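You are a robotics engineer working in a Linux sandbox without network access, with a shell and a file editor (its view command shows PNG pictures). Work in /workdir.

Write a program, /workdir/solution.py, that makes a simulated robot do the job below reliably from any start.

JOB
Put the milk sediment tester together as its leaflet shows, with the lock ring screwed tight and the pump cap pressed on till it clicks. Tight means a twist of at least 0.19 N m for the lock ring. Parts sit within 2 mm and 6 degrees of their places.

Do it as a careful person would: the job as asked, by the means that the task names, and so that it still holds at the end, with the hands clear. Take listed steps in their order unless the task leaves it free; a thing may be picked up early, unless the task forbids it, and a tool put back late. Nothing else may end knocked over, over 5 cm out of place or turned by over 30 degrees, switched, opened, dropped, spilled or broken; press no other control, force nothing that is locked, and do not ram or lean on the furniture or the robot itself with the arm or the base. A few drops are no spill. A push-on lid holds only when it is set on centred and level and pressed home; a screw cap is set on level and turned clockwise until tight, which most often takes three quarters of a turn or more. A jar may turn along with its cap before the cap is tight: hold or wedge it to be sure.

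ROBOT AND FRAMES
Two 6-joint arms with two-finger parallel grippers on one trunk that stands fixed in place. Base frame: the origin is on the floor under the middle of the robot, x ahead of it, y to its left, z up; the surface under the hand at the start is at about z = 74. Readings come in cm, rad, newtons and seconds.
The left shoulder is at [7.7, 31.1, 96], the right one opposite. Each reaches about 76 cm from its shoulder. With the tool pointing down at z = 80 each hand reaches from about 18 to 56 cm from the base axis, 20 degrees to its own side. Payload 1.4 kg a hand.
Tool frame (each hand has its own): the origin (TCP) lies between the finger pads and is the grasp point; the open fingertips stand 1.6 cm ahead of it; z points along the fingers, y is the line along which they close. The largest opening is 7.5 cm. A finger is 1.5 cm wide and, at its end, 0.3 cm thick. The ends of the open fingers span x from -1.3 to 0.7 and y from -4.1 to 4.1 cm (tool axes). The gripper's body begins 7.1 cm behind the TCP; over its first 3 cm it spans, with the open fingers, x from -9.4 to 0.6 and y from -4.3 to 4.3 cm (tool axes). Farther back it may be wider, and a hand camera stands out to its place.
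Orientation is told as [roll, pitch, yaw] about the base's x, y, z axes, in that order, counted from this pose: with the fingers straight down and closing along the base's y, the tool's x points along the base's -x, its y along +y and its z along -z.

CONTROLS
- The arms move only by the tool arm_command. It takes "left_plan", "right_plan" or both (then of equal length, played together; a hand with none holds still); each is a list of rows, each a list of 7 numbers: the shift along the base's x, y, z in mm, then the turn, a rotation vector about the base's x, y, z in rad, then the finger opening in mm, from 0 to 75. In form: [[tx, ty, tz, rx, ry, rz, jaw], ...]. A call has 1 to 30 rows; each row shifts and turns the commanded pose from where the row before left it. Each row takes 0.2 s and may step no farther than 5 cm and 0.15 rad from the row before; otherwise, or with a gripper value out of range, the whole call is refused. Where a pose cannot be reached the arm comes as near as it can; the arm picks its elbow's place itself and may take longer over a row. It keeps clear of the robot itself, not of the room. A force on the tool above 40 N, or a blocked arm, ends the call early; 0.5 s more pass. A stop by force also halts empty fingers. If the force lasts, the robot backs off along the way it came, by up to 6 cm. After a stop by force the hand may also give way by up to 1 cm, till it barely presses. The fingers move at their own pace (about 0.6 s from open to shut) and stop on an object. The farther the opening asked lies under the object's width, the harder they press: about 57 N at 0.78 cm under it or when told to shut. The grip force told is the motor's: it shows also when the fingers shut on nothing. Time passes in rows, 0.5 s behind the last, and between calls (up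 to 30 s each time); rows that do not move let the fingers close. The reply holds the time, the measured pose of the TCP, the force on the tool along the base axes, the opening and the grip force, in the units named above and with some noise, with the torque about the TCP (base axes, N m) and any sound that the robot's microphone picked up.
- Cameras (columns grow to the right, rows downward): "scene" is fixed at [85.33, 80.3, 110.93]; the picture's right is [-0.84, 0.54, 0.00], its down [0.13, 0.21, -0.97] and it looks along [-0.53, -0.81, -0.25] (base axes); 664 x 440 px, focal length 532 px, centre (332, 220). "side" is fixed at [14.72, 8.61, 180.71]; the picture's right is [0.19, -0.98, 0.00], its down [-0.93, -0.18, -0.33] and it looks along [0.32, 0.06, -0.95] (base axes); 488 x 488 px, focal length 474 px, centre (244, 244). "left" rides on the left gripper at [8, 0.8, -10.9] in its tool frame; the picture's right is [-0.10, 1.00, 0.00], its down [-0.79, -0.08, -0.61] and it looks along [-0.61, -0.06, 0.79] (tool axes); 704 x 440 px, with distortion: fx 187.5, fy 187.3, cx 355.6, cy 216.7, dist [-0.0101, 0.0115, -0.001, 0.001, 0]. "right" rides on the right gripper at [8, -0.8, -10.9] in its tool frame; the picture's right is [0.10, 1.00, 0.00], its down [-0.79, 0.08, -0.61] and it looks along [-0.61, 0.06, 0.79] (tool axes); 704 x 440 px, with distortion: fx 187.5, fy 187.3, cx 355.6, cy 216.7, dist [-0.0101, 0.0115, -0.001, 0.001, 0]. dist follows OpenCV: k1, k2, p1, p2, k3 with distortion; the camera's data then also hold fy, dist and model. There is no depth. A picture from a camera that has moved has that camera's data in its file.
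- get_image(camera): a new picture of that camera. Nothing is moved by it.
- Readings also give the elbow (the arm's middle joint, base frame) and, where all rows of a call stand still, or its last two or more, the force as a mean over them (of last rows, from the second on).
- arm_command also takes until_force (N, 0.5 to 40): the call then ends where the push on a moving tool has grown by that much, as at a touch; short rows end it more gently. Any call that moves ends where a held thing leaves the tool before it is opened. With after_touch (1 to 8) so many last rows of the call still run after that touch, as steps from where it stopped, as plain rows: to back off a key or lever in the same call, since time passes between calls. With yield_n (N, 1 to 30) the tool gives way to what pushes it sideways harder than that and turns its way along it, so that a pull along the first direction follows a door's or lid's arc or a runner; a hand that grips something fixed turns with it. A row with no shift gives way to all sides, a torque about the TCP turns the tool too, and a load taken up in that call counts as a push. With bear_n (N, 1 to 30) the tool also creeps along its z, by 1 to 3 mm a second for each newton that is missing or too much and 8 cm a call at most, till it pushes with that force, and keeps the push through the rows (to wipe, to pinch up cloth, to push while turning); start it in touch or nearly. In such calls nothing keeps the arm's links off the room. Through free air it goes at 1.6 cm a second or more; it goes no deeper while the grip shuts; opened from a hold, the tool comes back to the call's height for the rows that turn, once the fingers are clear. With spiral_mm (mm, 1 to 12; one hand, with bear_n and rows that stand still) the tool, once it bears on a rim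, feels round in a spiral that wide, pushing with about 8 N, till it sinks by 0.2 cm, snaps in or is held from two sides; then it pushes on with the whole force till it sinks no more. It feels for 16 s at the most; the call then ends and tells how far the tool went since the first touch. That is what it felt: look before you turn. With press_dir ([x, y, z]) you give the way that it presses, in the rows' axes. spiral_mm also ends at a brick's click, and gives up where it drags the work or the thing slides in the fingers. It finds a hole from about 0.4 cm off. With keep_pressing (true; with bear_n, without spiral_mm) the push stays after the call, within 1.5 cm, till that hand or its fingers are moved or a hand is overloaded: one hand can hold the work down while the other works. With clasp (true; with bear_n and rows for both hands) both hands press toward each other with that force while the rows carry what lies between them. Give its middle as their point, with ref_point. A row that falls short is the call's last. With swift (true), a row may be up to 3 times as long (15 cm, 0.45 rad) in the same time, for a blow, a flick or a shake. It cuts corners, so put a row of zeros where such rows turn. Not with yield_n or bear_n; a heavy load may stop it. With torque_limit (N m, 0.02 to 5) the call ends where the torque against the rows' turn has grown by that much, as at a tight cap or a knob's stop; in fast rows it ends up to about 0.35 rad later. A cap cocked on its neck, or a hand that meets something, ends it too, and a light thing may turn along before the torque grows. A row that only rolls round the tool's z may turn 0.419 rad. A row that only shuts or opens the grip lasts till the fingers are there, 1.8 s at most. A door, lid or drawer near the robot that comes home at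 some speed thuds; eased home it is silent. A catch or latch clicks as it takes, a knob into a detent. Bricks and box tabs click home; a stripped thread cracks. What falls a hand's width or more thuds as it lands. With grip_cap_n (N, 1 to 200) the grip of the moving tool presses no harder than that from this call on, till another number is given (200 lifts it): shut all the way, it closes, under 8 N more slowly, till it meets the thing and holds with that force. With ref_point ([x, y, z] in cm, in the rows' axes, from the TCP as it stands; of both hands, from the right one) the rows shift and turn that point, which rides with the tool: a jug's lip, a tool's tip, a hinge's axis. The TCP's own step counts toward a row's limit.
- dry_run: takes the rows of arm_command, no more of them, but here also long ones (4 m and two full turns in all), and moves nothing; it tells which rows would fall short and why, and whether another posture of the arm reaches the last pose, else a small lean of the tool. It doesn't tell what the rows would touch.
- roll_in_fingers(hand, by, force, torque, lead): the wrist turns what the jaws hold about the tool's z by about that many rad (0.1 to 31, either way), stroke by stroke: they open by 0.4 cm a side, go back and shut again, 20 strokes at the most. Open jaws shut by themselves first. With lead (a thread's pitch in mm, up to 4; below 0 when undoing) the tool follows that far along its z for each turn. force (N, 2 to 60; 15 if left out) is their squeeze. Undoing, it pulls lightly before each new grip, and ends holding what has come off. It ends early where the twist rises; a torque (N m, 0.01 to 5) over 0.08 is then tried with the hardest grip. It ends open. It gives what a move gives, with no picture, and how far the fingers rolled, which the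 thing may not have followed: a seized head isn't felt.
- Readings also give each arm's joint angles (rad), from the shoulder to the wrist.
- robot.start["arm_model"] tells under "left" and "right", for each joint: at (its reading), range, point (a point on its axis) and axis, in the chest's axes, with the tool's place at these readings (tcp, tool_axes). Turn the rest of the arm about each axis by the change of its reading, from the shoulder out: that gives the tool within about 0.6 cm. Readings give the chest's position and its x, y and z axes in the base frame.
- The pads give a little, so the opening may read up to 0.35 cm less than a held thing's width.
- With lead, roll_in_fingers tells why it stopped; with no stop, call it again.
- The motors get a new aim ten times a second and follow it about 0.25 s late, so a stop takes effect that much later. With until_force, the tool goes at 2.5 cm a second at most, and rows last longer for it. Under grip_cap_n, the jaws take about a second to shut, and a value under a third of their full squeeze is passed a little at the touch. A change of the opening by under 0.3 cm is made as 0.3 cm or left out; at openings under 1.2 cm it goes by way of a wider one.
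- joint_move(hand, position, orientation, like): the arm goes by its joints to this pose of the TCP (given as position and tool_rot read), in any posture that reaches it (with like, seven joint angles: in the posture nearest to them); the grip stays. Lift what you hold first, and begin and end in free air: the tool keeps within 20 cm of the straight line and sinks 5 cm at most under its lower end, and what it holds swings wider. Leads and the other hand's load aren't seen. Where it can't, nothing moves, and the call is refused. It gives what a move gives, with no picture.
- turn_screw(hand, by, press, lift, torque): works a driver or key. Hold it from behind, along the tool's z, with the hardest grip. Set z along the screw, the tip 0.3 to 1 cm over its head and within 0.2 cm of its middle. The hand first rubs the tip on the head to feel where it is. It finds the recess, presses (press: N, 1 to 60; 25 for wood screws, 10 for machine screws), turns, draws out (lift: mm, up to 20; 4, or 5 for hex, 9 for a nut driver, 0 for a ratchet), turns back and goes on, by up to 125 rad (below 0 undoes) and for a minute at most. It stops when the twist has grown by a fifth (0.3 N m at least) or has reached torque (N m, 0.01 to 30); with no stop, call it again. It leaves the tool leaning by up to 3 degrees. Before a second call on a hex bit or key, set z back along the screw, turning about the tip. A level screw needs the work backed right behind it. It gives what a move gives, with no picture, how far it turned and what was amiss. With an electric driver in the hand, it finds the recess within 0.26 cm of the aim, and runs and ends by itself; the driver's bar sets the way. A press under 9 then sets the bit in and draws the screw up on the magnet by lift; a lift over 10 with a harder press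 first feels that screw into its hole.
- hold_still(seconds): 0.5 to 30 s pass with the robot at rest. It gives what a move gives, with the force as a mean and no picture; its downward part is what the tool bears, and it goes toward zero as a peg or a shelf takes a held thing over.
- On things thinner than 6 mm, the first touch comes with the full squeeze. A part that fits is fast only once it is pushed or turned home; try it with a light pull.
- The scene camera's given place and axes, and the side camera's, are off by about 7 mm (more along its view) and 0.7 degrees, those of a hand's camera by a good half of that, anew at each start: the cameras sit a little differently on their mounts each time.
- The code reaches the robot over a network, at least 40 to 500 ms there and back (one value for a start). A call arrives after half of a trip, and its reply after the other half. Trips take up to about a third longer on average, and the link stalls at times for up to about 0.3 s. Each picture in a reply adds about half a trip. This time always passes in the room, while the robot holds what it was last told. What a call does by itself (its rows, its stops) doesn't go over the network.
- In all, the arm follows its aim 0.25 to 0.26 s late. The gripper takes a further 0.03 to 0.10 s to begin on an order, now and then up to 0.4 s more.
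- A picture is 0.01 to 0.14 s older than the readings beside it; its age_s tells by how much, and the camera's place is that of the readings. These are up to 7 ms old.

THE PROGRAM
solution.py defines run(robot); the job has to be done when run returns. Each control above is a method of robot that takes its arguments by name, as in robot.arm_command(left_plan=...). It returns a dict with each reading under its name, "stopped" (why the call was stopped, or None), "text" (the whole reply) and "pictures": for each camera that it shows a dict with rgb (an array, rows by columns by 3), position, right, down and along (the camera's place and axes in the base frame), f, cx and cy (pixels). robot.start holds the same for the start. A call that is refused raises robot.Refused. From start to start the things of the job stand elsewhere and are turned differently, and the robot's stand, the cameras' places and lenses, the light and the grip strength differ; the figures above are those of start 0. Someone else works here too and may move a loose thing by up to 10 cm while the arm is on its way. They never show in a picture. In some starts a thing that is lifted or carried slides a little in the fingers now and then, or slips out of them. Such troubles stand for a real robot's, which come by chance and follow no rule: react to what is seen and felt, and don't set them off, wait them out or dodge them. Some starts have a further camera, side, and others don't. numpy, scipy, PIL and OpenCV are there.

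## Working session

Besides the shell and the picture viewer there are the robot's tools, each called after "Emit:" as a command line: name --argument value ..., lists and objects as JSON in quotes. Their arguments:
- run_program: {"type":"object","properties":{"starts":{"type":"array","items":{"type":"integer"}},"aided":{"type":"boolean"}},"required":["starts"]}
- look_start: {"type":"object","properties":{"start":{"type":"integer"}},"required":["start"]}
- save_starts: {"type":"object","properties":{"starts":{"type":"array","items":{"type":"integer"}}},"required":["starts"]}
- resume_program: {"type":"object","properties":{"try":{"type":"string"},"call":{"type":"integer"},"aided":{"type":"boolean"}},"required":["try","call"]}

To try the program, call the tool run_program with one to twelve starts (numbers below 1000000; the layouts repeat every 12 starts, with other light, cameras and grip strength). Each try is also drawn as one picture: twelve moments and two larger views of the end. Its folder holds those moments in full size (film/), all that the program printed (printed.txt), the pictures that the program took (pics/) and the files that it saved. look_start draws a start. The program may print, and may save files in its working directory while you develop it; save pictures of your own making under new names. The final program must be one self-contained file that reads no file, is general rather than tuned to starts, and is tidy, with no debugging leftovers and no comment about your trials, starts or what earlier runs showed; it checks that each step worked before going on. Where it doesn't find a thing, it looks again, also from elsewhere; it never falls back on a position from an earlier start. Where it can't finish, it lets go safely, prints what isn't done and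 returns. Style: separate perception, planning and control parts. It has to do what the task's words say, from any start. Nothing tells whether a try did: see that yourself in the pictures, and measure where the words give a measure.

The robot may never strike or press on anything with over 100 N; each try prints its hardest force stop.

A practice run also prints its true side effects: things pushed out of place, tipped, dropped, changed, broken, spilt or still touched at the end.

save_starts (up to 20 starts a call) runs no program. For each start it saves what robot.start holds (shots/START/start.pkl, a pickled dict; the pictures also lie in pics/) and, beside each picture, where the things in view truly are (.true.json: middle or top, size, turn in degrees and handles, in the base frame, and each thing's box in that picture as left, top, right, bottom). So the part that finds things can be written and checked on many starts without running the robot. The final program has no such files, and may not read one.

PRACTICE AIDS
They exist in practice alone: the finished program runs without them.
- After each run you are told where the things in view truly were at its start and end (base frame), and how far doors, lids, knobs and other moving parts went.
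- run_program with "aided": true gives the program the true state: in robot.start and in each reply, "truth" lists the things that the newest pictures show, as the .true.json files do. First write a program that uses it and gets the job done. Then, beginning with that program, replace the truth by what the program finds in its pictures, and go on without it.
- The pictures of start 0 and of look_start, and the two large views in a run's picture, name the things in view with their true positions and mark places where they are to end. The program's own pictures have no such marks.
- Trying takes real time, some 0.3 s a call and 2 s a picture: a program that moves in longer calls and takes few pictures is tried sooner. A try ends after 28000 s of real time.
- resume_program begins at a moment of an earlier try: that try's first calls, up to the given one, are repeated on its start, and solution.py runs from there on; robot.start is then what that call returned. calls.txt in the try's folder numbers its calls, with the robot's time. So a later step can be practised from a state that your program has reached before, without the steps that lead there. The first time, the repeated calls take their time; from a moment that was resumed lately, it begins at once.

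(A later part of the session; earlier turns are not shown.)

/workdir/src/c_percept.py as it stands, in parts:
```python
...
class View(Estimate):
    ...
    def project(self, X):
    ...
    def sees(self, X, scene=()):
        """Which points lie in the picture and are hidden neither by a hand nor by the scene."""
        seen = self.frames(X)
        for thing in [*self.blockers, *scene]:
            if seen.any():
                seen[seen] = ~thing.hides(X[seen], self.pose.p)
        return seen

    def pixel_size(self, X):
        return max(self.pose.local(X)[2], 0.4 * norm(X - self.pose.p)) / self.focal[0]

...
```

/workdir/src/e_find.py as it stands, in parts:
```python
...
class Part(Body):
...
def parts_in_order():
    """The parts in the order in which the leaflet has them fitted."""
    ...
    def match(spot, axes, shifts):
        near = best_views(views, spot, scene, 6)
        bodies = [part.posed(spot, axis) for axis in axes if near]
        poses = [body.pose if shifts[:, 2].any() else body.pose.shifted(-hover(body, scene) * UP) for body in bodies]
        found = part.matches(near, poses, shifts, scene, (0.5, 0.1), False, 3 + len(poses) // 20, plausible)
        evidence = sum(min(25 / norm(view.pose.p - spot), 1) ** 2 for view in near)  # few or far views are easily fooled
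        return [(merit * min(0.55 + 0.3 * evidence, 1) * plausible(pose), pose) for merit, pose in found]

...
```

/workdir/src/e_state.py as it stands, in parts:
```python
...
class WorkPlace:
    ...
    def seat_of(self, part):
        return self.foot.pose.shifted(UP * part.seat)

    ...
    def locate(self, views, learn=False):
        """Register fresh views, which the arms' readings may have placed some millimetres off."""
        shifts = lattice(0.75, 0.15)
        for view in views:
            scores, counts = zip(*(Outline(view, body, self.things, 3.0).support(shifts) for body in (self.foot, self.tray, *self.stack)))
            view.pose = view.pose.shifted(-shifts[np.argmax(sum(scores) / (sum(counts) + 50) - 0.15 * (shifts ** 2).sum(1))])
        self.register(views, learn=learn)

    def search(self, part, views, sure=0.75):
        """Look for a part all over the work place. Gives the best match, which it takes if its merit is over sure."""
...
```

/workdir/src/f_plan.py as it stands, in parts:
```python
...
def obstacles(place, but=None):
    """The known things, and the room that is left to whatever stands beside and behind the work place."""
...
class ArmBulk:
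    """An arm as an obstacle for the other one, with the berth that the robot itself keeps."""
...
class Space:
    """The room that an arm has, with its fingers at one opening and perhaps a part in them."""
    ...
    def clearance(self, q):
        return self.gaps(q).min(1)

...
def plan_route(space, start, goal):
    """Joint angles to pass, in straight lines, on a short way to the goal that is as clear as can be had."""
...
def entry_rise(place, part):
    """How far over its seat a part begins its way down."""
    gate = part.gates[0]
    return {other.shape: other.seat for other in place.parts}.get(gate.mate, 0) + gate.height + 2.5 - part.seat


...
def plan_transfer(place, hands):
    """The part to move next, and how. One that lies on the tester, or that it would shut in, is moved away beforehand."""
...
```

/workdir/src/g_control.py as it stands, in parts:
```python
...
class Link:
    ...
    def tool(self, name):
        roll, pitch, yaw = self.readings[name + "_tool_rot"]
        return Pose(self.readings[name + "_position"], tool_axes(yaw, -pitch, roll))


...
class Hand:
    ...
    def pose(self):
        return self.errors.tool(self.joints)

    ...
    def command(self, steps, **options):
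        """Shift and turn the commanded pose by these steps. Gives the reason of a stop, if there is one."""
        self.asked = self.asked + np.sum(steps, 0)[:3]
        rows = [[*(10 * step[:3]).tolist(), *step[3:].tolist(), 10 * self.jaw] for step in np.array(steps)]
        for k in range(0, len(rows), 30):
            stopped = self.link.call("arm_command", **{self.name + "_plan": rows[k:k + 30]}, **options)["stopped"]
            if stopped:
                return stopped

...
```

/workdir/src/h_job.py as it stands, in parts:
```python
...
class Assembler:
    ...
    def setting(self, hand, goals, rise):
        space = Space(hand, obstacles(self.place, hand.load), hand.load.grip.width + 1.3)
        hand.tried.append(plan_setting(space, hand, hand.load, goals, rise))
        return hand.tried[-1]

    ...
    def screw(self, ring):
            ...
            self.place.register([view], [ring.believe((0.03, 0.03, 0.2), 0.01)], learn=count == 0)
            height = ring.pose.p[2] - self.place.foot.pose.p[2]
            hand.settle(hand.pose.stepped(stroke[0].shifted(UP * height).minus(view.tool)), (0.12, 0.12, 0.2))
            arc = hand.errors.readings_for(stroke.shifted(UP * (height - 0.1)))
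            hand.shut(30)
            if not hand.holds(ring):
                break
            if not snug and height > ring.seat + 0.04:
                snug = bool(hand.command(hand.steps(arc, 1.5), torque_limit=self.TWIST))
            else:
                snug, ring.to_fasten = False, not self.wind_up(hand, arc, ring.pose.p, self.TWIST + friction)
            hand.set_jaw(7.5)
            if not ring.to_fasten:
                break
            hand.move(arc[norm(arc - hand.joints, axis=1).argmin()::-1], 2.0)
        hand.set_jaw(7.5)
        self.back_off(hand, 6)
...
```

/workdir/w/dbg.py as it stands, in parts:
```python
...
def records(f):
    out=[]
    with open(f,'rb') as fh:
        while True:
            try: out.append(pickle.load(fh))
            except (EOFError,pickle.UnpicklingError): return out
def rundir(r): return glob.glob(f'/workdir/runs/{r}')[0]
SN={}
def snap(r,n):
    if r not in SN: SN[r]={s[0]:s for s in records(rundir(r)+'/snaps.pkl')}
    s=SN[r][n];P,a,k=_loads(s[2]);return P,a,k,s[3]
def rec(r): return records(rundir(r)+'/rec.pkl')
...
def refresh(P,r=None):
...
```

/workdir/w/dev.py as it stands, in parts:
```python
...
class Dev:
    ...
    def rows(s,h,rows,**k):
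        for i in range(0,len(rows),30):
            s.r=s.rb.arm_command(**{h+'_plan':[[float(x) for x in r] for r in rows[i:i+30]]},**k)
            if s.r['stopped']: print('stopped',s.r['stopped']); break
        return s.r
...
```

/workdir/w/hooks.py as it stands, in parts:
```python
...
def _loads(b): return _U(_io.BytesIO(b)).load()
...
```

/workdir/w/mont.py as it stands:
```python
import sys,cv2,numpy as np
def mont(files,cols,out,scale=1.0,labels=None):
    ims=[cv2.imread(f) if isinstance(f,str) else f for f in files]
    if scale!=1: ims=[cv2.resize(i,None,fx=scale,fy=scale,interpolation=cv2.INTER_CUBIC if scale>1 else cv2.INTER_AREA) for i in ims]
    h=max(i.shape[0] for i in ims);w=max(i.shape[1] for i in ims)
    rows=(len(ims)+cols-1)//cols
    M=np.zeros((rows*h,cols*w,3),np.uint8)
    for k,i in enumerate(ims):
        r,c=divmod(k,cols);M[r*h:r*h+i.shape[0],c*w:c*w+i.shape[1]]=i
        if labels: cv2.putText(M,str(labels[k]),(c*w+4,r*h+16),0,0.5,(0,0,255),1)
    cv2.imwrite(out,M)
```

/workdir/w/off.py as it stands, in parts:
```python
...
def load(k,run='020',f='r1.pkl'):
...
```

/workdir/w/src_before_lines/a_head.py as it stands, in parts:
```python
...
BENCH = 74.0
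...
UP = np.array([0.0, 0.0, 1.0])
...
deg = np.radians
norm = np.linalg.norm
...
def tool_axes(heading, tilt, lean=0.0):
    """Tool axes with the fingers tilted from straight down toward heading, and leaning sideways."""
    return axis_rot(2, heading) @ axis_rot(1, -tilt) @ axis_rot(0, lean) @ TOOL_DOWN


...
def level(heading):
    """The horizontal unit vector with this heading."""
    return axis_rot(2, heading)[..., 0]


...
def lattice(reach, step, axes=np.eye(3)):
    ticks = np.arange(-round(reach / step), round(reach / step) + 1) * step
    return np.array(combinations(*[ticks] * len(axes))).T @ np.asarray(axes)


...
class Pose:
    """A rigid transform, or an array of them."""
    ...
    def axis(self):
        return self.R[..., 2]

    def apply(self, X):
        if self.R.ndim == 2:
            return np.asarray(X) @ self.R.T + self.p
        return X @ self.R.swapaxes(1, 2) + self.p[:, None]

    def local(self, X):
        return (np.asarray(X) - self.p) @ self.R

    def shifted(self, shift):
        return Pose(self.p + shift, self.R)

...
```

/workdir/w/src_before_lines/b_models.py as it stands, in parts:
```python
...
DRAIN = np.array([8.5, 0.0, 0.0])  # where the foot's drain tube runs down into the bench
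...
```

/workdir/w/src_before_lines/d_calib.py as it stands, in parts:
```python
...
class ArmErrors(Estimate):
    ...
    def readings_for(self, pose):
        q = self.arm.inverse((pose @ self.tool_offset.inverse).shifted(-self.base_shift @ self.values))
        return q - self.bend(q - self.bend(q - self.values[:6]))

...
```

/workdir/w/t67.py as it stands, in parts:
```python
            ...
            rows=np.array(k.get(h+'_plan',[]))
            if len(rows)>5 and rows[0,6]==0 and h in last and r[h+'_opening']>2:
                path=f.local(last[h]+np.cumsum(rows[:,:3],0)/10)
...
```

```bash
cd /workdir/w; cat > t93.py <<'E'
# where did falls begin, and where did the part come to rest?
import glob,pickle,re,numpy as np
np.set_printoptions(precision=1,suppress=True,linewidth=200)
for f in sorted(glob.glob('../runs/*/log.txt')):
    L=open(f).read().splitlines()
    hits=[i for i,l in enumerate(L) if 'slipped out' in l]
    if not hits: continue
    recs={}
    try:
        with open(f.replace('log.txt','rec.pkl'),'rb') as g:
            while 1:
                r=pickle.load(g);recs[r[0]]=r
    except Exception: pass
    foot=[re.search(r'calibrate \[(.*?)\]',l) for l in L];foot=[m for m in foot if m]
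    foot=np.array(foot[0].group(1).split(),float) if foot else np.zeros(3)
    for i in hits:
        n=int(re.match(r'\[(\d+)',L[i]).group(1));name=L[i].split('] ')[1].split(':')[0]
        if n not in recs: continue
        _,c,k,r=recs[n];h='left' if 'left_plan' in k else 'right'
        p=np.array(r[h+'_position']);p0=np.array(recs[n-1][3].get(h+'_position',p))
        nxt=[l for l in L[i:] if 'search' in l and float(re.search(r' (\d\.\d\d) ',l).group(1))>0.7][:1]
        m=nxt and re.search(r'search (.*?) \d+ \d\.\d\d \[(.*?)\].*?(tilt.*)?$',nxt[0])
        e=np.array(m.group(2).split(),float) if m else None
        print(f[8:20],name[:10].ljust(10),'from',p0-foot,'fell at',p-foot,'->',None if e is None else (e-foot,m.group(1)[:6],'moved %.0f'%np.linalg.norm((e-p)[:2]),m.group(3)))
E
python3 t93.py
```

```text
031_start0/l sieve disc from [-26.1  -6.5  15.2] fell at [-26.1  -6.5  15.2] -> (array([-26.4,  -7.1,   0.1]), 'sieve ', 'moved 1', 'tilt 2/0')
032_start6/l seal ring  from [8.2 0.8 1.9] fell at [8.1 0.8 4.4] -> (array([ 8.3,  0.6, -0.2]), 'seal r', 'moved 0', 'tilt 2/0')
032_start6/l seal ring  from [ 5.8 -0.  15. ] fell at [ 5.8 -0.  15. ] -> (array([ 8.8,  0.2, -0.1]), 'seal r', 'moved 3', 'tilt 1/0')
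032_start6/l seal ring  from [ 7.4 -0.1 11.2] fell at [ 7.4 -0.1 11.2] -> (array([9.4, 0.3, 0. ]), 'seal r', 'moved 2', 'tilt 1/0')
032_start6/l seal ring  from [ 7.4 -0.2  5.2] fell at [ 7.9  0.1 10.6] -> (array([ 8.5,  0.2, -0.1]), 'seal r', 'moved 1', 'tilt 1/0')
032_start6/l seal ring  from [ 6.9 -0.1 13.4] fell at [ 6.9 -0.1 13.4] -> (array([ 9.7,  0. , -0.1]), 'seal r', 'moved 3', 'tilt 1/0')
032_start6/l seal ring  from [ 8.4 -0.1 13.1] fell at [ 8.4 -0.1 13.1] -> (array([ 9.1, -0.5, -0. ]), 'seal r', 'moved 1', 'tilt 0/0')
032_start6/l while with from [ 8.8 -0.2  7.2] fell at [ 8.8 -0.2  7.2] -> None
032_start6/l while with from [ 8.8 -0.2  7.2] fell at [-18.  -17.8  25.2] -> None
043_start142 sieve disc from [-4.5 13.8  4.1] fell at [-4.6 13.7  6.2] -> (array([-4. , 13.3,  1.2]), 'sieve ', 'moved 1', 'tilt 16/35')
045_start220 drain inse from [-0.5  9.  13.6] fell at [-0.5  9.  13.6] -> (array([-3. , 19.7, -0.1]), 'drain ', 'moved 11', 'tilt 1/0')
046_start226 drain inse from [-7.1  1.4 11.6] fell at [-7.1  1.4 11.6] -> (array([-9.7,  7.7, -0. ]), 'drain ', 'moved 7', 'tilt 2/169')
046_start226 tester bar from [ 2.7  1.7 21.7] fell at [ 2.7  1.7 21.7] -> (array([ -4.3, -49.7,   3. ]), 'tester', 'moved 52', 'tilt 97/92')
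046_start226 tester bar from [-2.4 27.2 16.2] fell at [-2.4 27.2 16.2] -> (array([16.6,  7.9,  0.2]), 'tester', 'moved 27', 'tilt 1/92')
046_start229 drain inse from [7.1 8.2 3.1] fell at [6.8 8.  5.3] -> (array([ 7.1,  8.1, -0. ]), 'drain ', 'moved 0', 'tilt 0/0')
046_start232 pump cap   from [-2.7 15.2 13.2] fell at [-2.7 15.2 13.2] -> (array([-2.2, 17.7,  7.3]), 'pump c', 'moved 3', 'tilt 152/152')
046_start236 lock ring  from [-11.5  -9.1   4.7] fell at [-11.6  -9.1   7.5] -> (array([-10.9,  -8.7,   0.1]), 'lock r', 'moved 1', 'tilt 0/0')
046_start237 filter pad from [-2.8  6.1 15. ] fell at [-2.8  6.1 15. ] -> (array([-5.1,  9.1,  0.5]), 'filter', 'moved 4', 'tilt 15/18')
046_start237 lock ring  from [ -9.1 -11.2   2.7] fell at [ -9.  -11.1   5.7] -> (array([-10. , -11.7,   0. ]), 'lock r', 'moved 1', 'tilt 0/0')
052_start226 tester bar from [59.9 10.4 93.7] fell at [59.9 10.4 93.7] -> (array([66.6, -0.8, 76.2]), 'tester', 'moved 13', 'tilt 92/92')
054_start240 lock ring  from [ -3.8 -17.4  17.2] fell at [ -3.8 -17.4  17.2] -> (array([ -9.5, -24. ,   0.1]), 'lock r', 'moved 9', 'tilt 1/0')
054_start247 lock ring  from [ 9.2  6.5 16.3] fell at [ 9.2  6.5 16.3] -> (array([ 9. ,  5.1, -0. ]), 'lock r', 'moved 1', 'tilt 0/0')
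054_start248 pump cap   from [ -6.3 -18.1  10.2] fell at [ -6.3 -18.1  10.2] -> (array([-11.2, -15.8,   2.6]), 'pump c', 'moved 5', 'tilt 89/89')
054_start249 tester bar from [-1.  -7.5 20.5] fell at [-1.  -7.5 20.5] -> (array([ 0.2, -9.9, -0.1]), 'tester', 'moved 3', 'tilt 0/0')
054_start251 sieve disc from [-4.4 14.8 13.9] fell at [-2.1  9.5 13.9] -> (array([0.4, 8. , 0.6]), 'sieve ', 'moved 3', 'tilt 17/17')
054_start251 tester bar from [-0.4  0.1 22.6] fell at [-0.4  0.1 22.6] -> (array([17.6, 18.1,  2.2]), 'tester', 'moved 25', 'tilt 91/92')
056_start256 pump cap   from [11.6  2.1  4.4] fell at [11.4  2.3  6.7] -> (array([7.7, 3.3, 2.4]), 'pump c', 'moved 4', 'tilt 90/89')
056_start259 pump cap   from [ -6.7 -23.1  12.2] fell at [ -6.7 -23.1  12.2] -> (array([ -6.6, -33.3,   2.3]), 'pump c', 'moved 10', 'tilt 89/89')
056_start259 pump cap   from [ -1.4 -22.5  12.8] fell at [ -1.4 -22.5  12.8] -> (array([ -1.5, -37.1,   2.4]), 'pump c', 'moved 15', 'tilt 89/89')
056_start262 sieve disc from [-4.6 13.5 18.7] fell at [-0.2  0.8 14.2] -> (array([2., 0., 6.]), 'sieve ', 'moved 2', 'tilt 76/90')
056_start263 pump cap   from [-1.5 -0.9 43.1] fell at [ -9.4 -15.8   8.4] -> (array([-14. , -16.5,   2.6]), 'pump c', 'moved 5', 'tilt 89/89')
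057_start257 pump cap   from [ 44.  -25.5  76.8] fell at [ 43.8 -25.1  80. ] -> (array([ 43.6, -23.8,  76.5]), 'pump c', 'moved 1', 'tilt 89/90')
059_start253 pump cap   from [ 46.8 -26.5  77.8] fell at [ 46.8 -26.5  77.8] -> (array([ 47.3, -25.7,  76.4]), 'pump c', 'moved 1', 'tilt 88/89')
061_start253 pump cap   from [ 47.7 -27.   79. ] fell at [ 47.6 -27.   81.2] -> (array([ 41.7, -25.5,  76.5]), 'pump c', 'moved 6', 'tilt 89/89')
```

```bash
cd /workdir/w; cat > t94.py <<'E'
import glob,json,numpy as np,cv2
feet={265:(52,-10),266:(52,-5),267:(57,-5),268:(52,-10),269:(52,-10),270:(47,-15),271:(52,-10),272:(57,-5),273:(52,0),274:(52,0),275:(52,-10)}
c=[]
for s,f in feet.items():
    P=np.array([f[0]+8.5,f[1],74.8])
    for j in glob.glob('../runs/062_start%d/pics/*_[lr]*.json'%s):
        d=json.load(open(j));v=P-d['position'];z=v@d['along']
        if z<3: continue
        u=np.array([v@d['right'],v@d['down']])/z*d['f']+[d['cx'],d['cy']]
        if not(60<u[0]<640 and 50<u[1]<390): continue
        if abs(v[1])<1.2*abs(v[0]) and v[0]>0: continue
        c.append((np.linalg.norm(v)+0.7*abs(v[2]),j,u,s))
c.sort(key=lambda t:t[0]);ims=[];cnt={}
for r,j,u,s in c:
    cnt[s]=cnt.get(s,0)+1
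    if cnt[s]>3: continue
    im=cv2.imread(j[:-4]+'png');x,y=u.astype(int);t=cv2.resize(im[y-45:y+45,x-50:x+50][::-1,::-1],None,fx=4,fy=4,interpolation=cv2.INTER_CUBIC)
    cv2.putText(t,'%d %s'%(s,j.split('/')[-1][:-5]),(5,20),0,.6,(0,255,255),2);ims.append(t)
    if len(ims)==12: break
cv2.imwrite('a.png',np.vstack([np.hstack(ims[i:i+4]) for i in (0,4,8)]))
E
python3 t94.py
```

```text
(no output)
```

View /workdir/w/a.png

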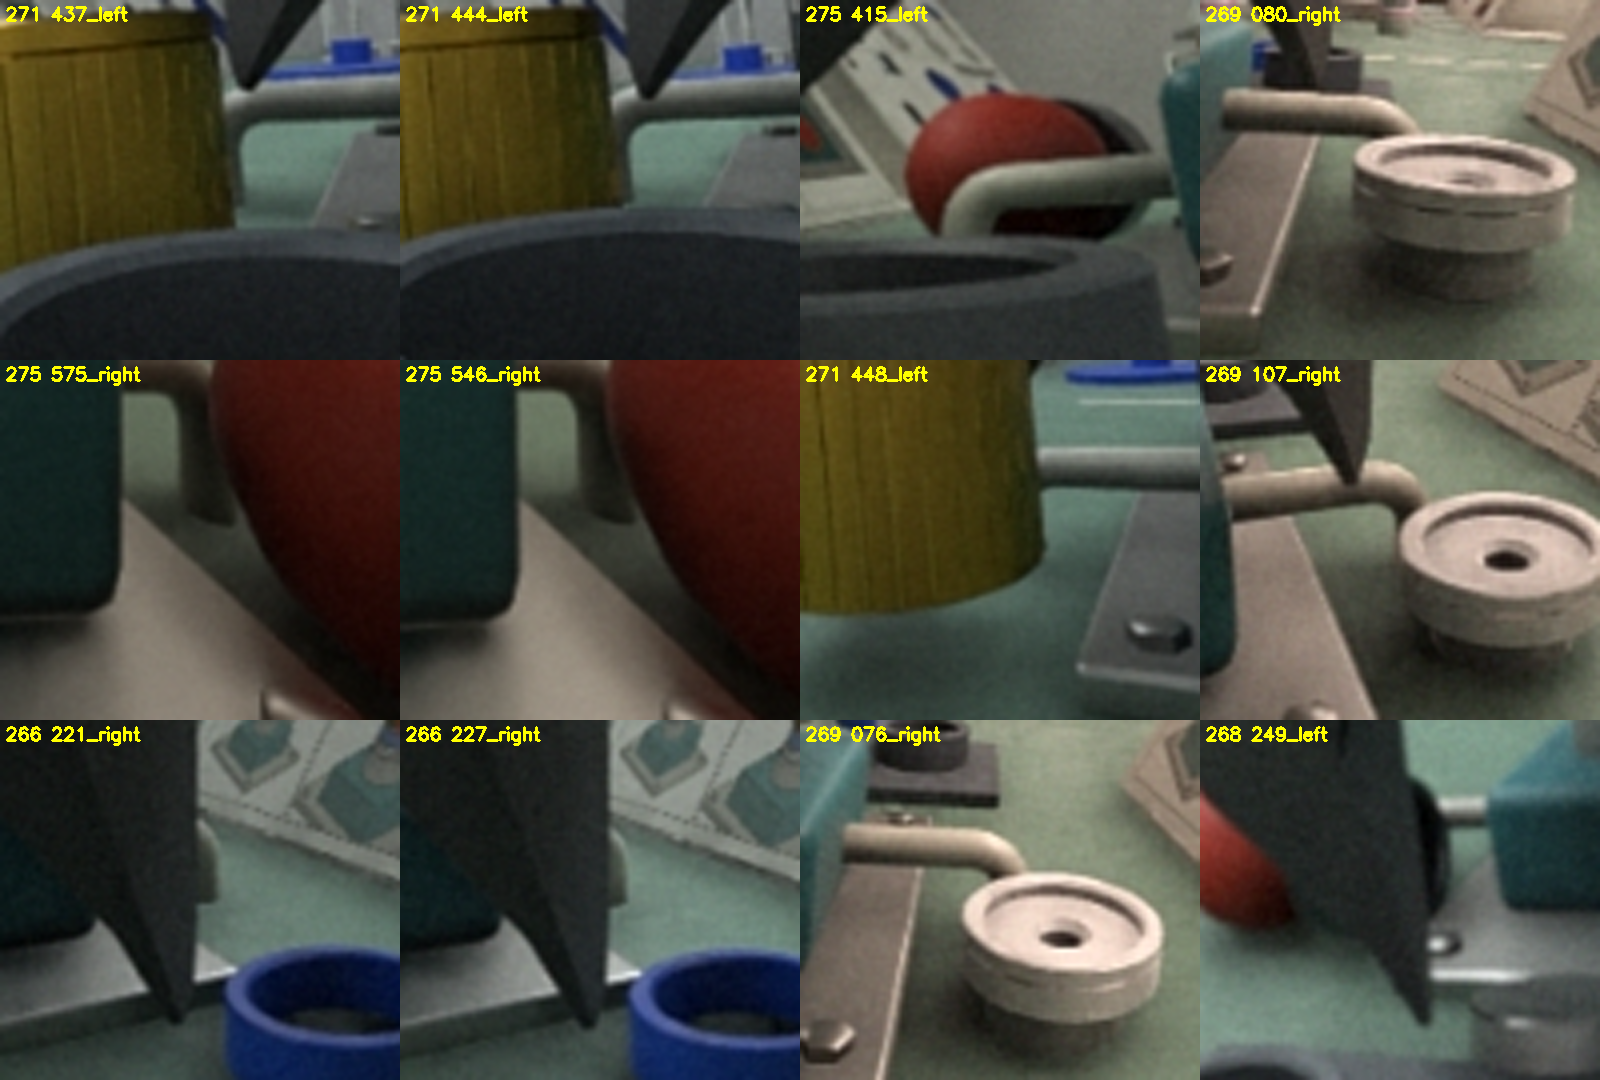

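```bash
cd /workdir/w; cat dbg.py | head -40; cat t25.py | head -30; ls ../runs/034_start6 ../runs/056_start254 | head -30; cat ../runs/034_start6/printed.txt | tail -30 | cut -c1-200
```

```text
from lib import *
import time
exec(compile(open('/workdir/w/hooks.py').read(),'hooks','exec'))
_CONST={id(v):k for k,v in list(globals().items()) if isinstance(v,(Turned,Group,Colour)) or k=='_new'}
def records(f):
    out=[]
    with open(f,'rb') as fh:
        while True:
            try: out.append(pickle.load(fh))
            except (EOFError,pickle.UnpicklingError): return out
def rundir(r): return glob.glob(f'/workdir/runs/{r}')[0]
SN={}
def snap(r,n):
    if r not in SN: SN[r]={s[0]:s for s in records(rundir(r)+'/snaps.pkl')}
    s=SN[r][n];P,a,k=_loads(s[2]);return P,a,k,s[3]
def rec(r): return records(rundir(r)+'/rec.pkl')
START=pickle.load(open('/workdir/shots/5/start.pkl','rb'))
ARMS={n:Arm(START['arm_model'][n],np.array(START['chest position'])) for n in HANDS}
def rpose(r,n):
    roll,pitch,yaw=r[n+'_tool_rot'];return Pose(r[n+'_position'],tool_axes(yaw,-pitch,roll))
S_=_S;loads=_loads
import os
def refresh(P,r=None):
    if r and P.__dict__.get('clutter') is None: P.clutter=find_clutter(snap(r,2)[1][1],P.foot)
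    P.__dict__.setdefault('clutter',np.zeros((0,3)))
    P.__dict__.setdefault('borders',{1:39.,-1:39.})
    fresh={p.name:p for p in parts_in_order()}
    for p in P.parts:
        for k in('grip','gates','clarity','core','probes','colour'): setattr(p,k,getattr(fresh[p.name],k))
        p.__dict__.setdefault('doubt',0.15)
from dbg import *
# show snapshots: run n1 n2 ...   (each view plain and with overlay)
ims=[];half=float(os.environ.get('H',0));size=int(os.environ.get('S',300))
for n in map(int,sys.argv[2:]):
    P,a,k,T=snap(sys.argv[1],n);name=SN[sys.argv[1]][n][1];part,views=a[:2];refresh(P)
    r=getattr(P,name)(*a,**k);sc=P.others(part)
    t=T.get(part.name)
    if part.pose is None: part.pose=r[1]
    print(n,name,r if name!='search' else r[0],'edges %.2f n=%.0f'%agreement(views,part,sc),'colour %.2f'%part.colour.votes(views,part.pose.apply(part.probes),sc,True).mean(),t and (part.middle-t['centre'])*10,t and t['tilt'])
    for v in views[:2]:
        o=[Outline(v,b,P.things) for b in P.things]
        for oo in ((),o): ims.append(zoomv(v,part.middle,half or max(3.5,part.shape.height*.7),oo,size))
mont(ims,min(len(ims),4),'a.png')
../runs/034_start6:
calls.txt
film
film.png
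im
log.txt
pics
printed.txt
rec.pkl
snaps.pkl
solution.py

../runs/056_start254:
calls.txt
ck_117.pkl
ck_167.pkl
ck_233.pkl
ck_286.pkl
ck_382.pkl
ck_46.pkl
ck_494.pkl
ck_62.pkl
ck_635.pkl
ck_689.pkl
film
film.png
im
log.txt
pics
printed.txt
[261] gripped ring [8.57 0.59 0.74] 0 tool [8.39 0.78 2.01] F [2.1 0.9 0.2] open 4.44
[263] slide 0 None ring [8.97 0.69 0.74] 0 tool [8.72 0.87 2.04] F [-3.3 -1.2 -0.4] open 4.44
[265] slide 1 None ring [9.37 0.79 0.74] 0 tool [9.22 0.89 2.04] F [-4.2 -1.6 -0.8] open 4.44
[267] slide 2 None ring [9.47 0.69 0.74] 1 tool [9.33 0.8  2.03] F [-4.6 -1.6  1.1] open 4.44
[269] slide 3 None ring [9.47 0.69 0.74] 1 tool [9.41 0.77 2.06] F [-6.2 -0.8  0.2] open 4.4
[271] slide 4 None ring [9.47 0.69 0.74] 1 tool [9.46 0.75 2.06] F [-6.6 -1.5  1.5] open 4.4
[273] slide 5 None ring [9.57 0.69 0.74] 1 tool [9.49 0.73 2.03] F [-6.2 -0.8  2.1] open 4.4
[275] slide 6 None ring [9.57 0.69 0.74] 1 tool [9.53 0.73 2.03] F [-7.4 -0.4  2.5] open 4.4
[277] slide 7 None ring [9.57 0.69 0.74] 1 tool [9.58 0.73 2.02] F [-8.3 -1.4  2.9] open 4.4
[279] slide 8 None ring [9.57 0.69 0.74] 1 tool [9.63 0.72 2.02] F [-13.6  -2.7   5.9] open 4.4
[279] TRUE off drai [0 0 0] siev [1 1 0] seal [ 96   8 -81] filt [-90 140 -65] test [-107  -62  -91] lock [-148   18  -61] pump [ -17 -158 -197]
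[279] END real 27s cpu 3s stack 2
```

```bash
cd /workdir/w; cat > t95.py <<'E'
from dbg import *
c=[]
for r in ['056_start%d'%s for s in (252,253,254,255,256,260,261,262,263)]:
    S=records(rundir(r)+'/snaps.pkl');SN[r]={s[0]:s for s in S}
    for s in S:
        if s[1] not in('search','track'): continue
        P,a,k,T=snap(r,s[0]);refresh(P)
        X=P.foot.pose.apply(DRAIN+lattice(.8,.8)+(0,0,.9))
        for v in a[1][-2:]:
            d=P.foot.pose.apply(DRAIN)-v.pose.p
            if v.rgb is not None and v.sees(X,P.things).mean()>0.9: c.append((v.pixel_size(X[0])*187+.6*abs(d[2]),r,s[0],P,v))
c.sort(key=first);ims=[];seen=[]
for q,r,n,P,v in c:
    if any(norm(v.pose.p-p)<3 for p in seen): continue
    seen.append(v.pose.p);P.locate([v])
    u=v.project(P.foot.pose.apply(DRAIN+(0,0,1)));x,y=u.astype(int);H=22;Z=9
    t=cv2.resize(v.rgb[y-H:y+H,x-H:x+H,::-1],None,fx=Z,fy=Z,interpolation=cv2.INTER_CUBIC).copy()
    for z,col in((0,(0,0,255)),(.5,(0,255,255))):
        for p in v.project(P.foot.pose.apply(DRAIN+0.5*level(np.arange(12)*np.pi/6)+z*UP)):
            cv2.circle(t,tuple(((p-(x-H,y-H)+.5)*Z).astype(int)),1,col,-1)
    t=t[::-1,::-1].copy();cv2.putText(t,'%s %d'%(r[4:],n),(5,20),0,.6,(0,255,255),2);ims.append(t)
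    if len(ims)==8: break
cv2.imwrite('a.png',np.vstack([np.hstack(ims[i:i+4]) for i in (0,4)]))
E
export OMP_NUM_THREADS=1 OPENBLAS_NUM_THREADS=1; time python3 t95.py
```

```text
real	0m25.198s
user	0m23.684s
sys	0m0.762s
```

View /workdir/w/a.png

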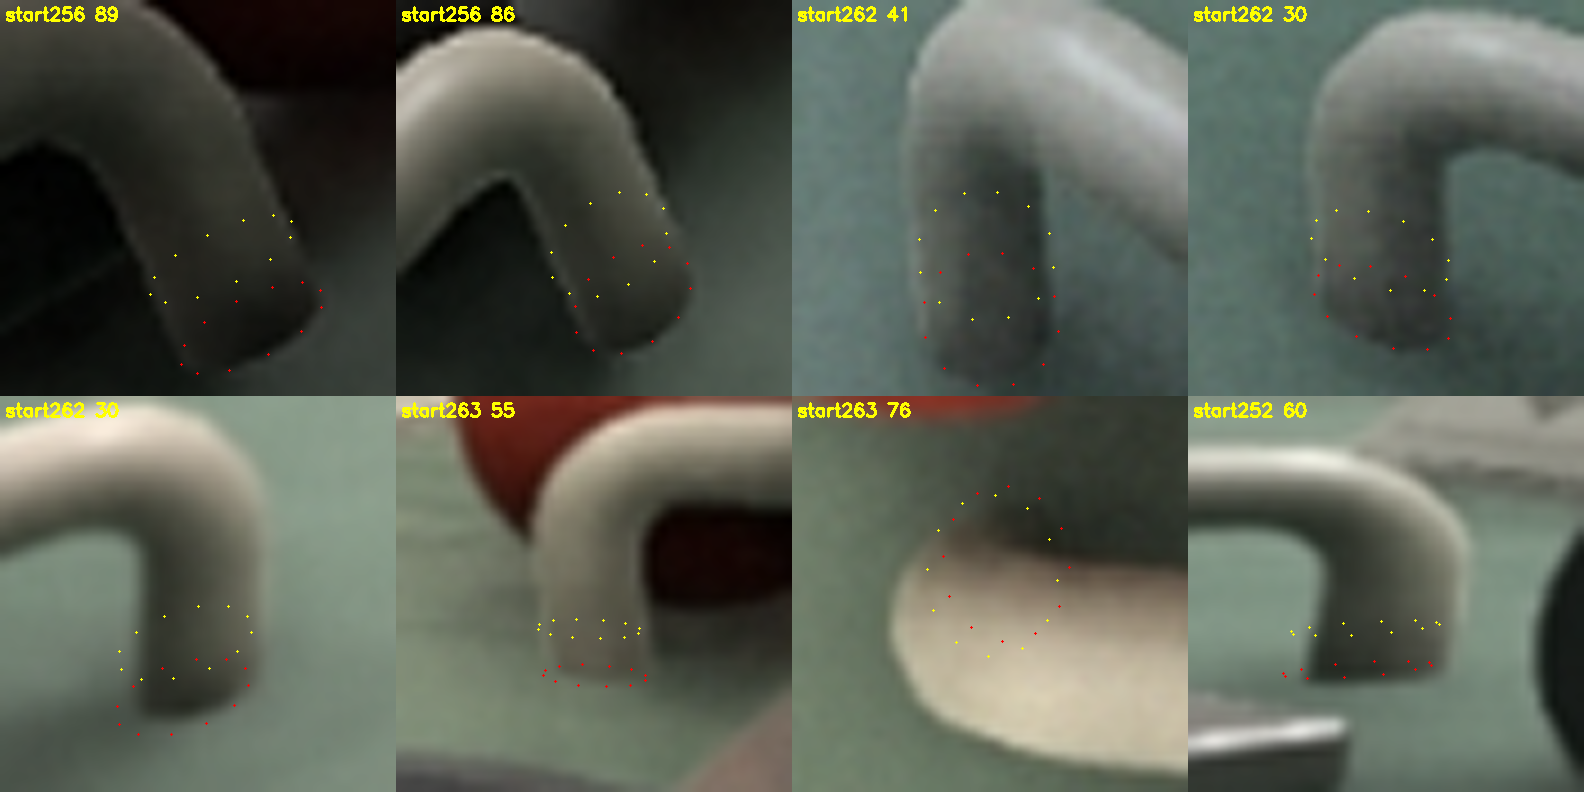

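```bash
cd /workdir/w; cat > t96.py <<'E'
from dbg import *
import matplotlib;matplotlib.use('Agg');import matplotlib.pyplot as plt
E
python3 -c "import matplotlib" 2>&1 | tail -1
cat > t96.py <<'E'
from dbg import *
img=np.full((7*150,1500,3),255,np.uint8)
names=[p.name for p in parts_in_order()]
for d in sorted(glob.glob('../runs/05[46]_start*')):
    r=d.split('/')[-1];R=rec(r);L=open(d+'/log.txt').read().splitlines()
    with open(d+'/snaps.pkl','rb') as f: pickle.load(f);s=pickle.load(f)
    foot=_loads(s[2])[0].foot.pose
    plans=[(int(l[1:].split()[0]),l.split('PLAN ')[1]) for l in L if 'PLAN' in l]
    for j in range(1,len(R)):
        n,c,k,rep=R[j]
        if c!='arm_command': continue
        h='left' if 'left_plan' in k else 'right';rows=np.array(k[h+'_plan']);prev=R[j-1][3]
        if rows[0,6]>0 or h+'_opening' not in prev or prev[h+'_opening']<2 or norm(rows[:,:3],axis=1).sum()<45 : continue
        pl=[p for m,p in plans if m<=n][-1];i=[pl.startswith(x) for x in names].index(True)
        if 'torque_limit' in k or np.abs(rows[:,5]).sum()>0.5 and abs(rows[:,2]).sum()<5: continue
        X=foot.local(np.array(prev[h+'_position'])+np.vstack([np.zeros(3),np.cumsum(rows[:,:3],0)/10]))
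        col=(0,0,220) if 'stage None' in pl else (200,120,0)
        cv2.polylines(img,[np.c_[250-X[:,1]*4,i*150+60-X[:,0]*4].astype(np.int32)],False,col,1,cv2.LINE_AA)
        cv2.polylines(img,[np.c_[750-X[:,1]*4,i*150+145-X[:,2]*4].astype(np.int32)],False,col,1,cv2.LINE_AA)
        cv2.polylines(img,[np.c_[1250+X[:,0]*4,i*150+145-X[:,2]*4].astype(np.int32)],False,col,1,cv2.LINE_AA)
for i,n in enumerate(names):
    cv2.putText(img,n,(5,i*150+20),0,.5,(0,0,0),1);cv2.line(img,(50,i*150+140),(450,i*150+140),(0,160,0));cv2.line(img,(550,i*150+145),(1450,i*150+145),(0,0,0))
    cv2.rectangle(img,(234,i*150+44),(266,i*150+76),(0,0,0));cv2.rectangle(img,(734,i*150+145),(766,i*150+127),(0,0,0));cv2.rectangle(img,(1234,i*150+145),(1266,i*150+127),(0,0,0))
cv2.imwrite('a.png',img)
E
export OMP_NUM_THREADS=1 OPENBLAS_NUM_THREADS=1; time python3 t96.py
```

```text
ModuleNotFoundError: No module named 'matplotlib'Traceback (most recent call last):
  File "/workdir/w/t96.py", line 7, in <module>
    foot=_loads(s[2])[0].foot.pose
         ^^^^^^
NameError: name '_loads' is not defined. Did you mean: 'loads'?

real	0m0.674s
user	0m0.558s
sys	0m0.077s
```

View /workdir/w/a.png

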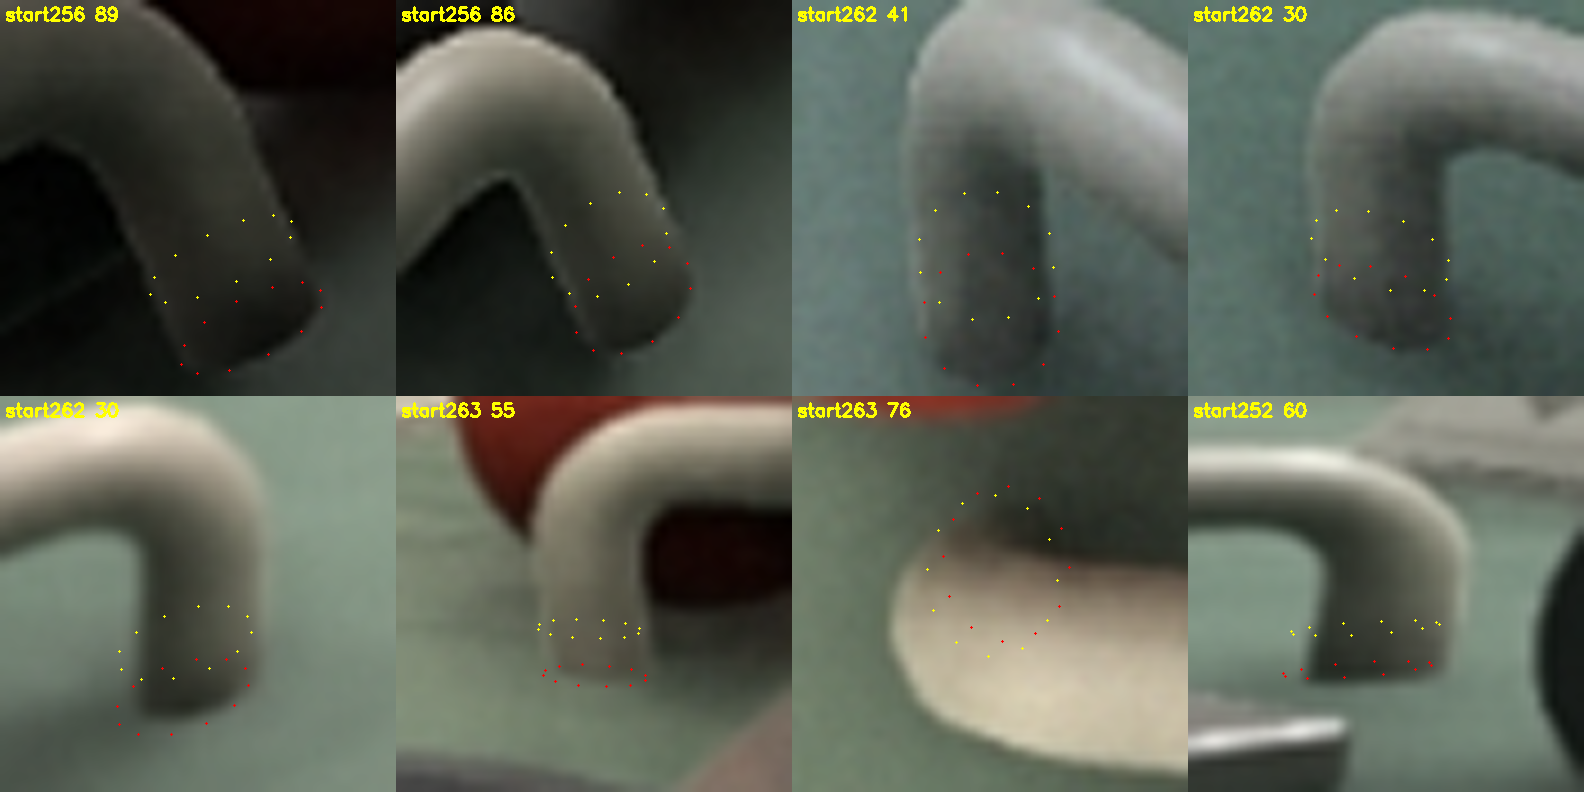

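```bash
cd /workdir/w; sed -i 's/_loads/loads/' t96.py; export OMP_NUM_THREADS=1 OPENBLAS_NUM_THREADS=1; time python3 t96.py
```

```text
real	0m5.465s
user	0m4.778s
sys	0m0.343s
```

View /workdir/w/a.png

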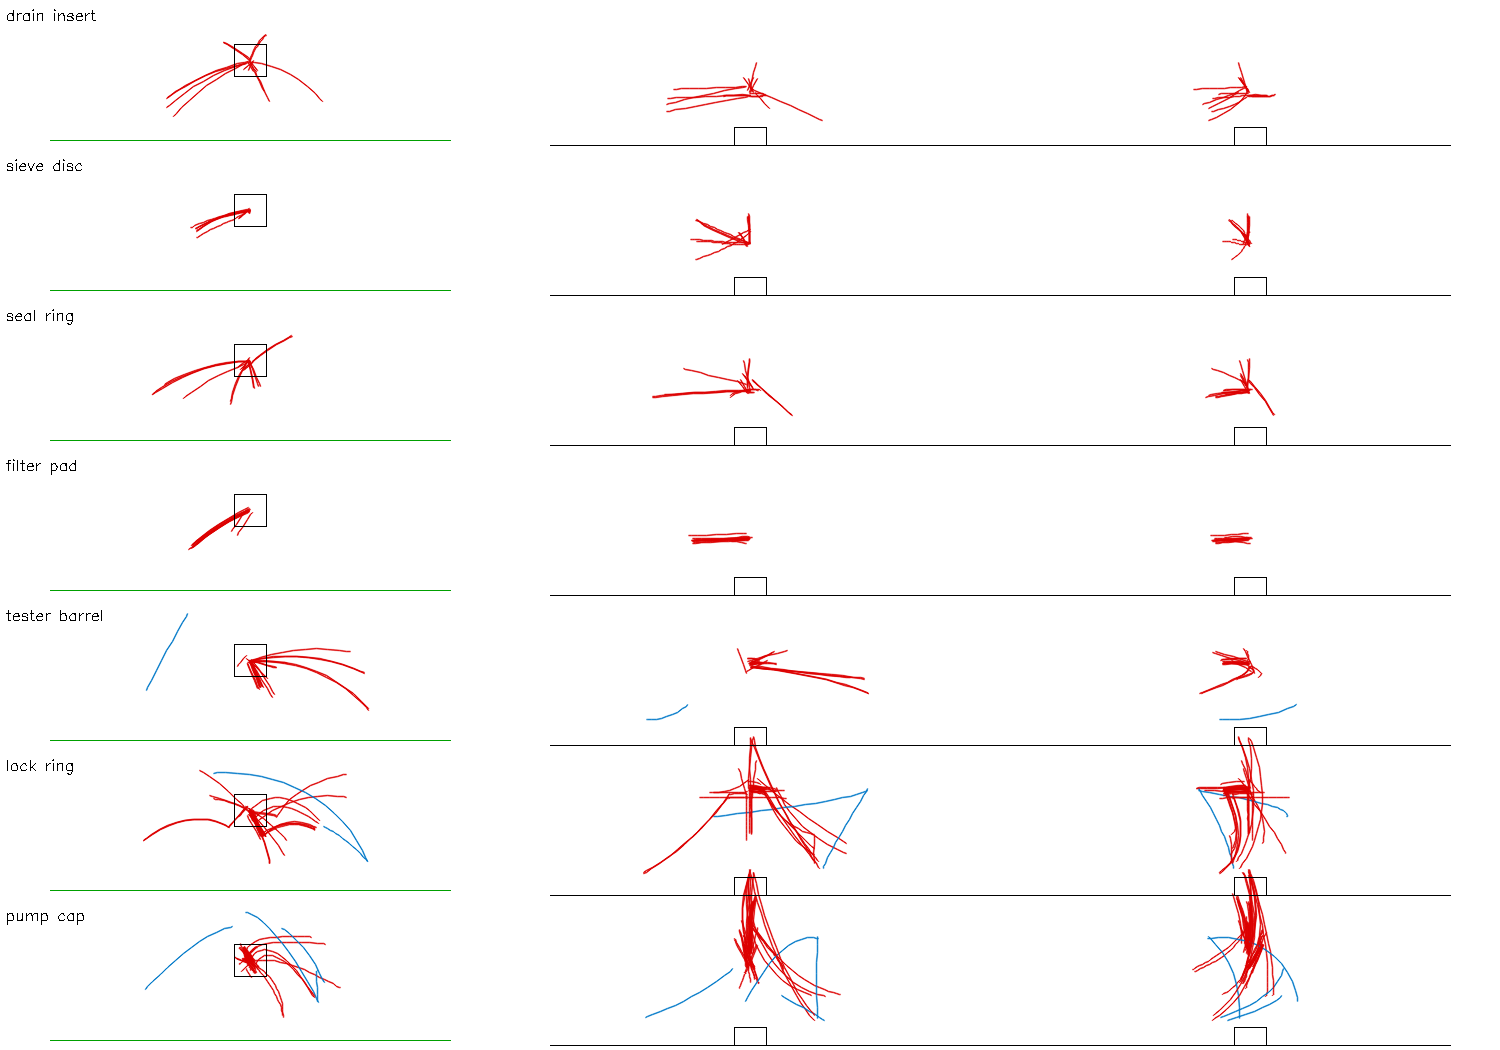

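```bash
cd /workdir/w; cat lib.py | head -20; cat > t97.py <<'E'
# collect carry problems (space, start, goal) from checkpoints
from dbg import *
out=[]
for d in sorted(glob.glob('../runs/05[46]_start*')):
    if int(d.split('start')[1])%2!=int(sys.argv[1]): continue
    for f in sorted(glob.glob(d+'/ck_*.pkl'),key=lambda f:int(f.split('_')[-1][:-4])):
        b,n,T,pics=pickle.load(open(f,'rb'));A=loads(b);P=A.place;refresh(P);A.views=[]
        if any(p.pose is None for p in P.parts) or any(h.load for h in A.hands) or P.next_part in P.stack: continue
        try:
            part,t=plan_transfer(P,A.hands);h=t.hand
            if not np.isfinite(t.cost): continue
            start=h.errors.readings_for((part.pose@t.hold).shifted(3*UP));h.load=part;part.in_hand=t.hold.inverse
            rise=entry_rise(P,part) if t.stage is None else 3
            end=A.setting(h,[t.stage or P.seat_of(part)],rise)
            o=h.other;x,y,z,hd,ti,le=A.PARKED
            other=ArmBulk(o,o.errors.readings_for(Pose((x,o.side*y,z),tool_axes(deg(o.side*hd),deg(ti),0))))
            h.link=o.link=None;h.first_shot=o.first_shot=h.heeded=o.heeded=None
            out.append((d[-3:],n,part.name,h,[*obstacles(P,part),other],start,h.errors.readings_for(end.shifted(rise*UP))))
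        except Failure as e: print(f,e)
open('carries%s.pkl'%sys.argv[1],'wb').write(sys.modules['dbg'].__dict__['_dumps'](out));print(len(out))
E
export OMP_NUM_THREADS=1 OPENBLAS_NUM_THREADS=1; (timeout 560 python3 t97.py 0 & timeout 560 python3 t97.py 1; wait) 2>&1 | tail
```

```text
import glob,pickle,sys
sys.path.insert(0,'/workdir/w')
for _f in sorted(glob.glob('/workdir/src/*.py')): exec(compile(open(_f).read(),_f,'exec'))
from mont import mont
np.set_printoptions(precision=2,suppress=True,linewidth=200)
def zoomv(v,c,half,outlines=(),out=480,gam=0.75,found=False):
    "virtual upright pinhole view centred on c"
    c=np.array(c,float);z=c-v.pose.p;dist=norm(z);z=z/dist;x=unit(np.cross(z,UP));V=np.array([x,np.cross(z,x),z]).T
    f=out/2/(half/dist);g=(np.arange(out)-out/2)/f
    D=np.stack([*np.meshgrid(g,g),np.ones((out,out))],-1)@V.T
    uv=v.project(v.pose.p+D*10).astype(np.float32)
    im=cv2.remap(v.rgb[:,:,::-1].copy(),uv,None,cv2.INTER_CUBIC);im=(255*(im/255.)**gam).astype(np.uint8)
    for o in outlines:
        if o.view is not v or not len(o.points): continue
        P=(o.place()[0]-v.pose.p)@V
        for a in P[:,:2]/P[:,2:]*f+out/2: cv2.circle(im,tuple(np.round(a*4).clip(-1e5,1e5).astype(int).tolist()),4,(0,0,255),-1,cv2.LINE_AA,2)
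    return im
def overlay(v,outlines,k=1.4):
    im=cv2.resize(v.rgb[:,:,::-1],None,fx=k,fy=k,interpolation=cv2.INTER_CUBIC)
    for o in outlines:
72
117
```

```bash
cd /workdir/w; cp -r ../src ../w/src_062; cat > t98.py <<'E'
from dbg import *
C=[c for k in '01' for c in loads(open('carries%s.pkl'%k,'rb').read())]
res=collections.defaultdict(list)
for s,n,name,h,obs,a,b in C:
    part=h.load;sp=Space(h,obs,part.grip.width,part);t0=time.process_time()
    try: r=plan_route(sp,a,b)
    except Failure: print('no route',s,n,name);continue
    t=time.process_time()-t0
    q=np.vstack([np.linspace(u,v,25) for u,v in zip([a,*r],r)]);T=h.errors.tool(q);X=(T@part.in_hand);z=(X.p+X.axis*part.shape.height/2)[:,2]
    tilt=np.degrees(np.arccos(X.axis[:,2].clip(-1,1)))
    res[name].append((z.max()-max(z[0],z[-1]),z.mean()-BENCH,norm(np.diff(T.p,axis=0),axis=1).sum(),len(r),t,tilt.max()-max(tilt[0],tilt[-1]),np.median(sp.clearance(q))))
print('overshoot, mean height, length, legs, cpu, extra tilt, clearance')
for k,v in res.items(): v=np.array(v);print(k.ljust(14),len(v),'mean',v.mean(0),'max',v.max(0))
E
export OMP_NUM_THREADS=1 OPENBLAS_NUM_THREADS=1; time python3 t98.py
```

```text
overshoot, mean height, length, legs, cpu, extra tilt, clearance
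drain insert   26 mean [ 1.24  9.3  23.03  2.    0.07  0.95  3.3 ] max [ 6.49 11.9  31.41  2.    0.14  5.73  4.15]
sieve disc     24 mean [ 3.36 11.3  20.31  1.96  0.05  0.    4.18] max [ 7.   12.87 29.24  2.    0.1   0.    7.01]
seal ring      22 mean [ 1.76 10.36 25.9   2.    0.07  0.22  4.16] max [ 7.   13.39 38.31  2.    0.09  1.91  7.05]
filter pad     25 mean [ 2.3  11.86 18.83  1.84  0.05  0.27  3.98] max [ 3.   12.   23.39  2.    0.06  5.68  6.03]
tester barrel  26 mean [ 1.5  14.77 24.19  1.92  0.1   0.17  4.21] max [ 7.   17.05 40.37  2.    0.15  0.46  6.87]
lock ring      31 mean [ 2.84 19.47 38.21  2.19  0.29  0.94  4.36] max [20.   27.88 72.04  3.    2.08  7.08  8.11]
pump cap       35 mean [10.37 20.71 43.6   2.06  0.39  0.4   5.27] max [20.   29.43 64.68  3.    1.53  3.34  8.15]
real	0m36.212s
user	0m35.667s
sys	0m0.102s
```

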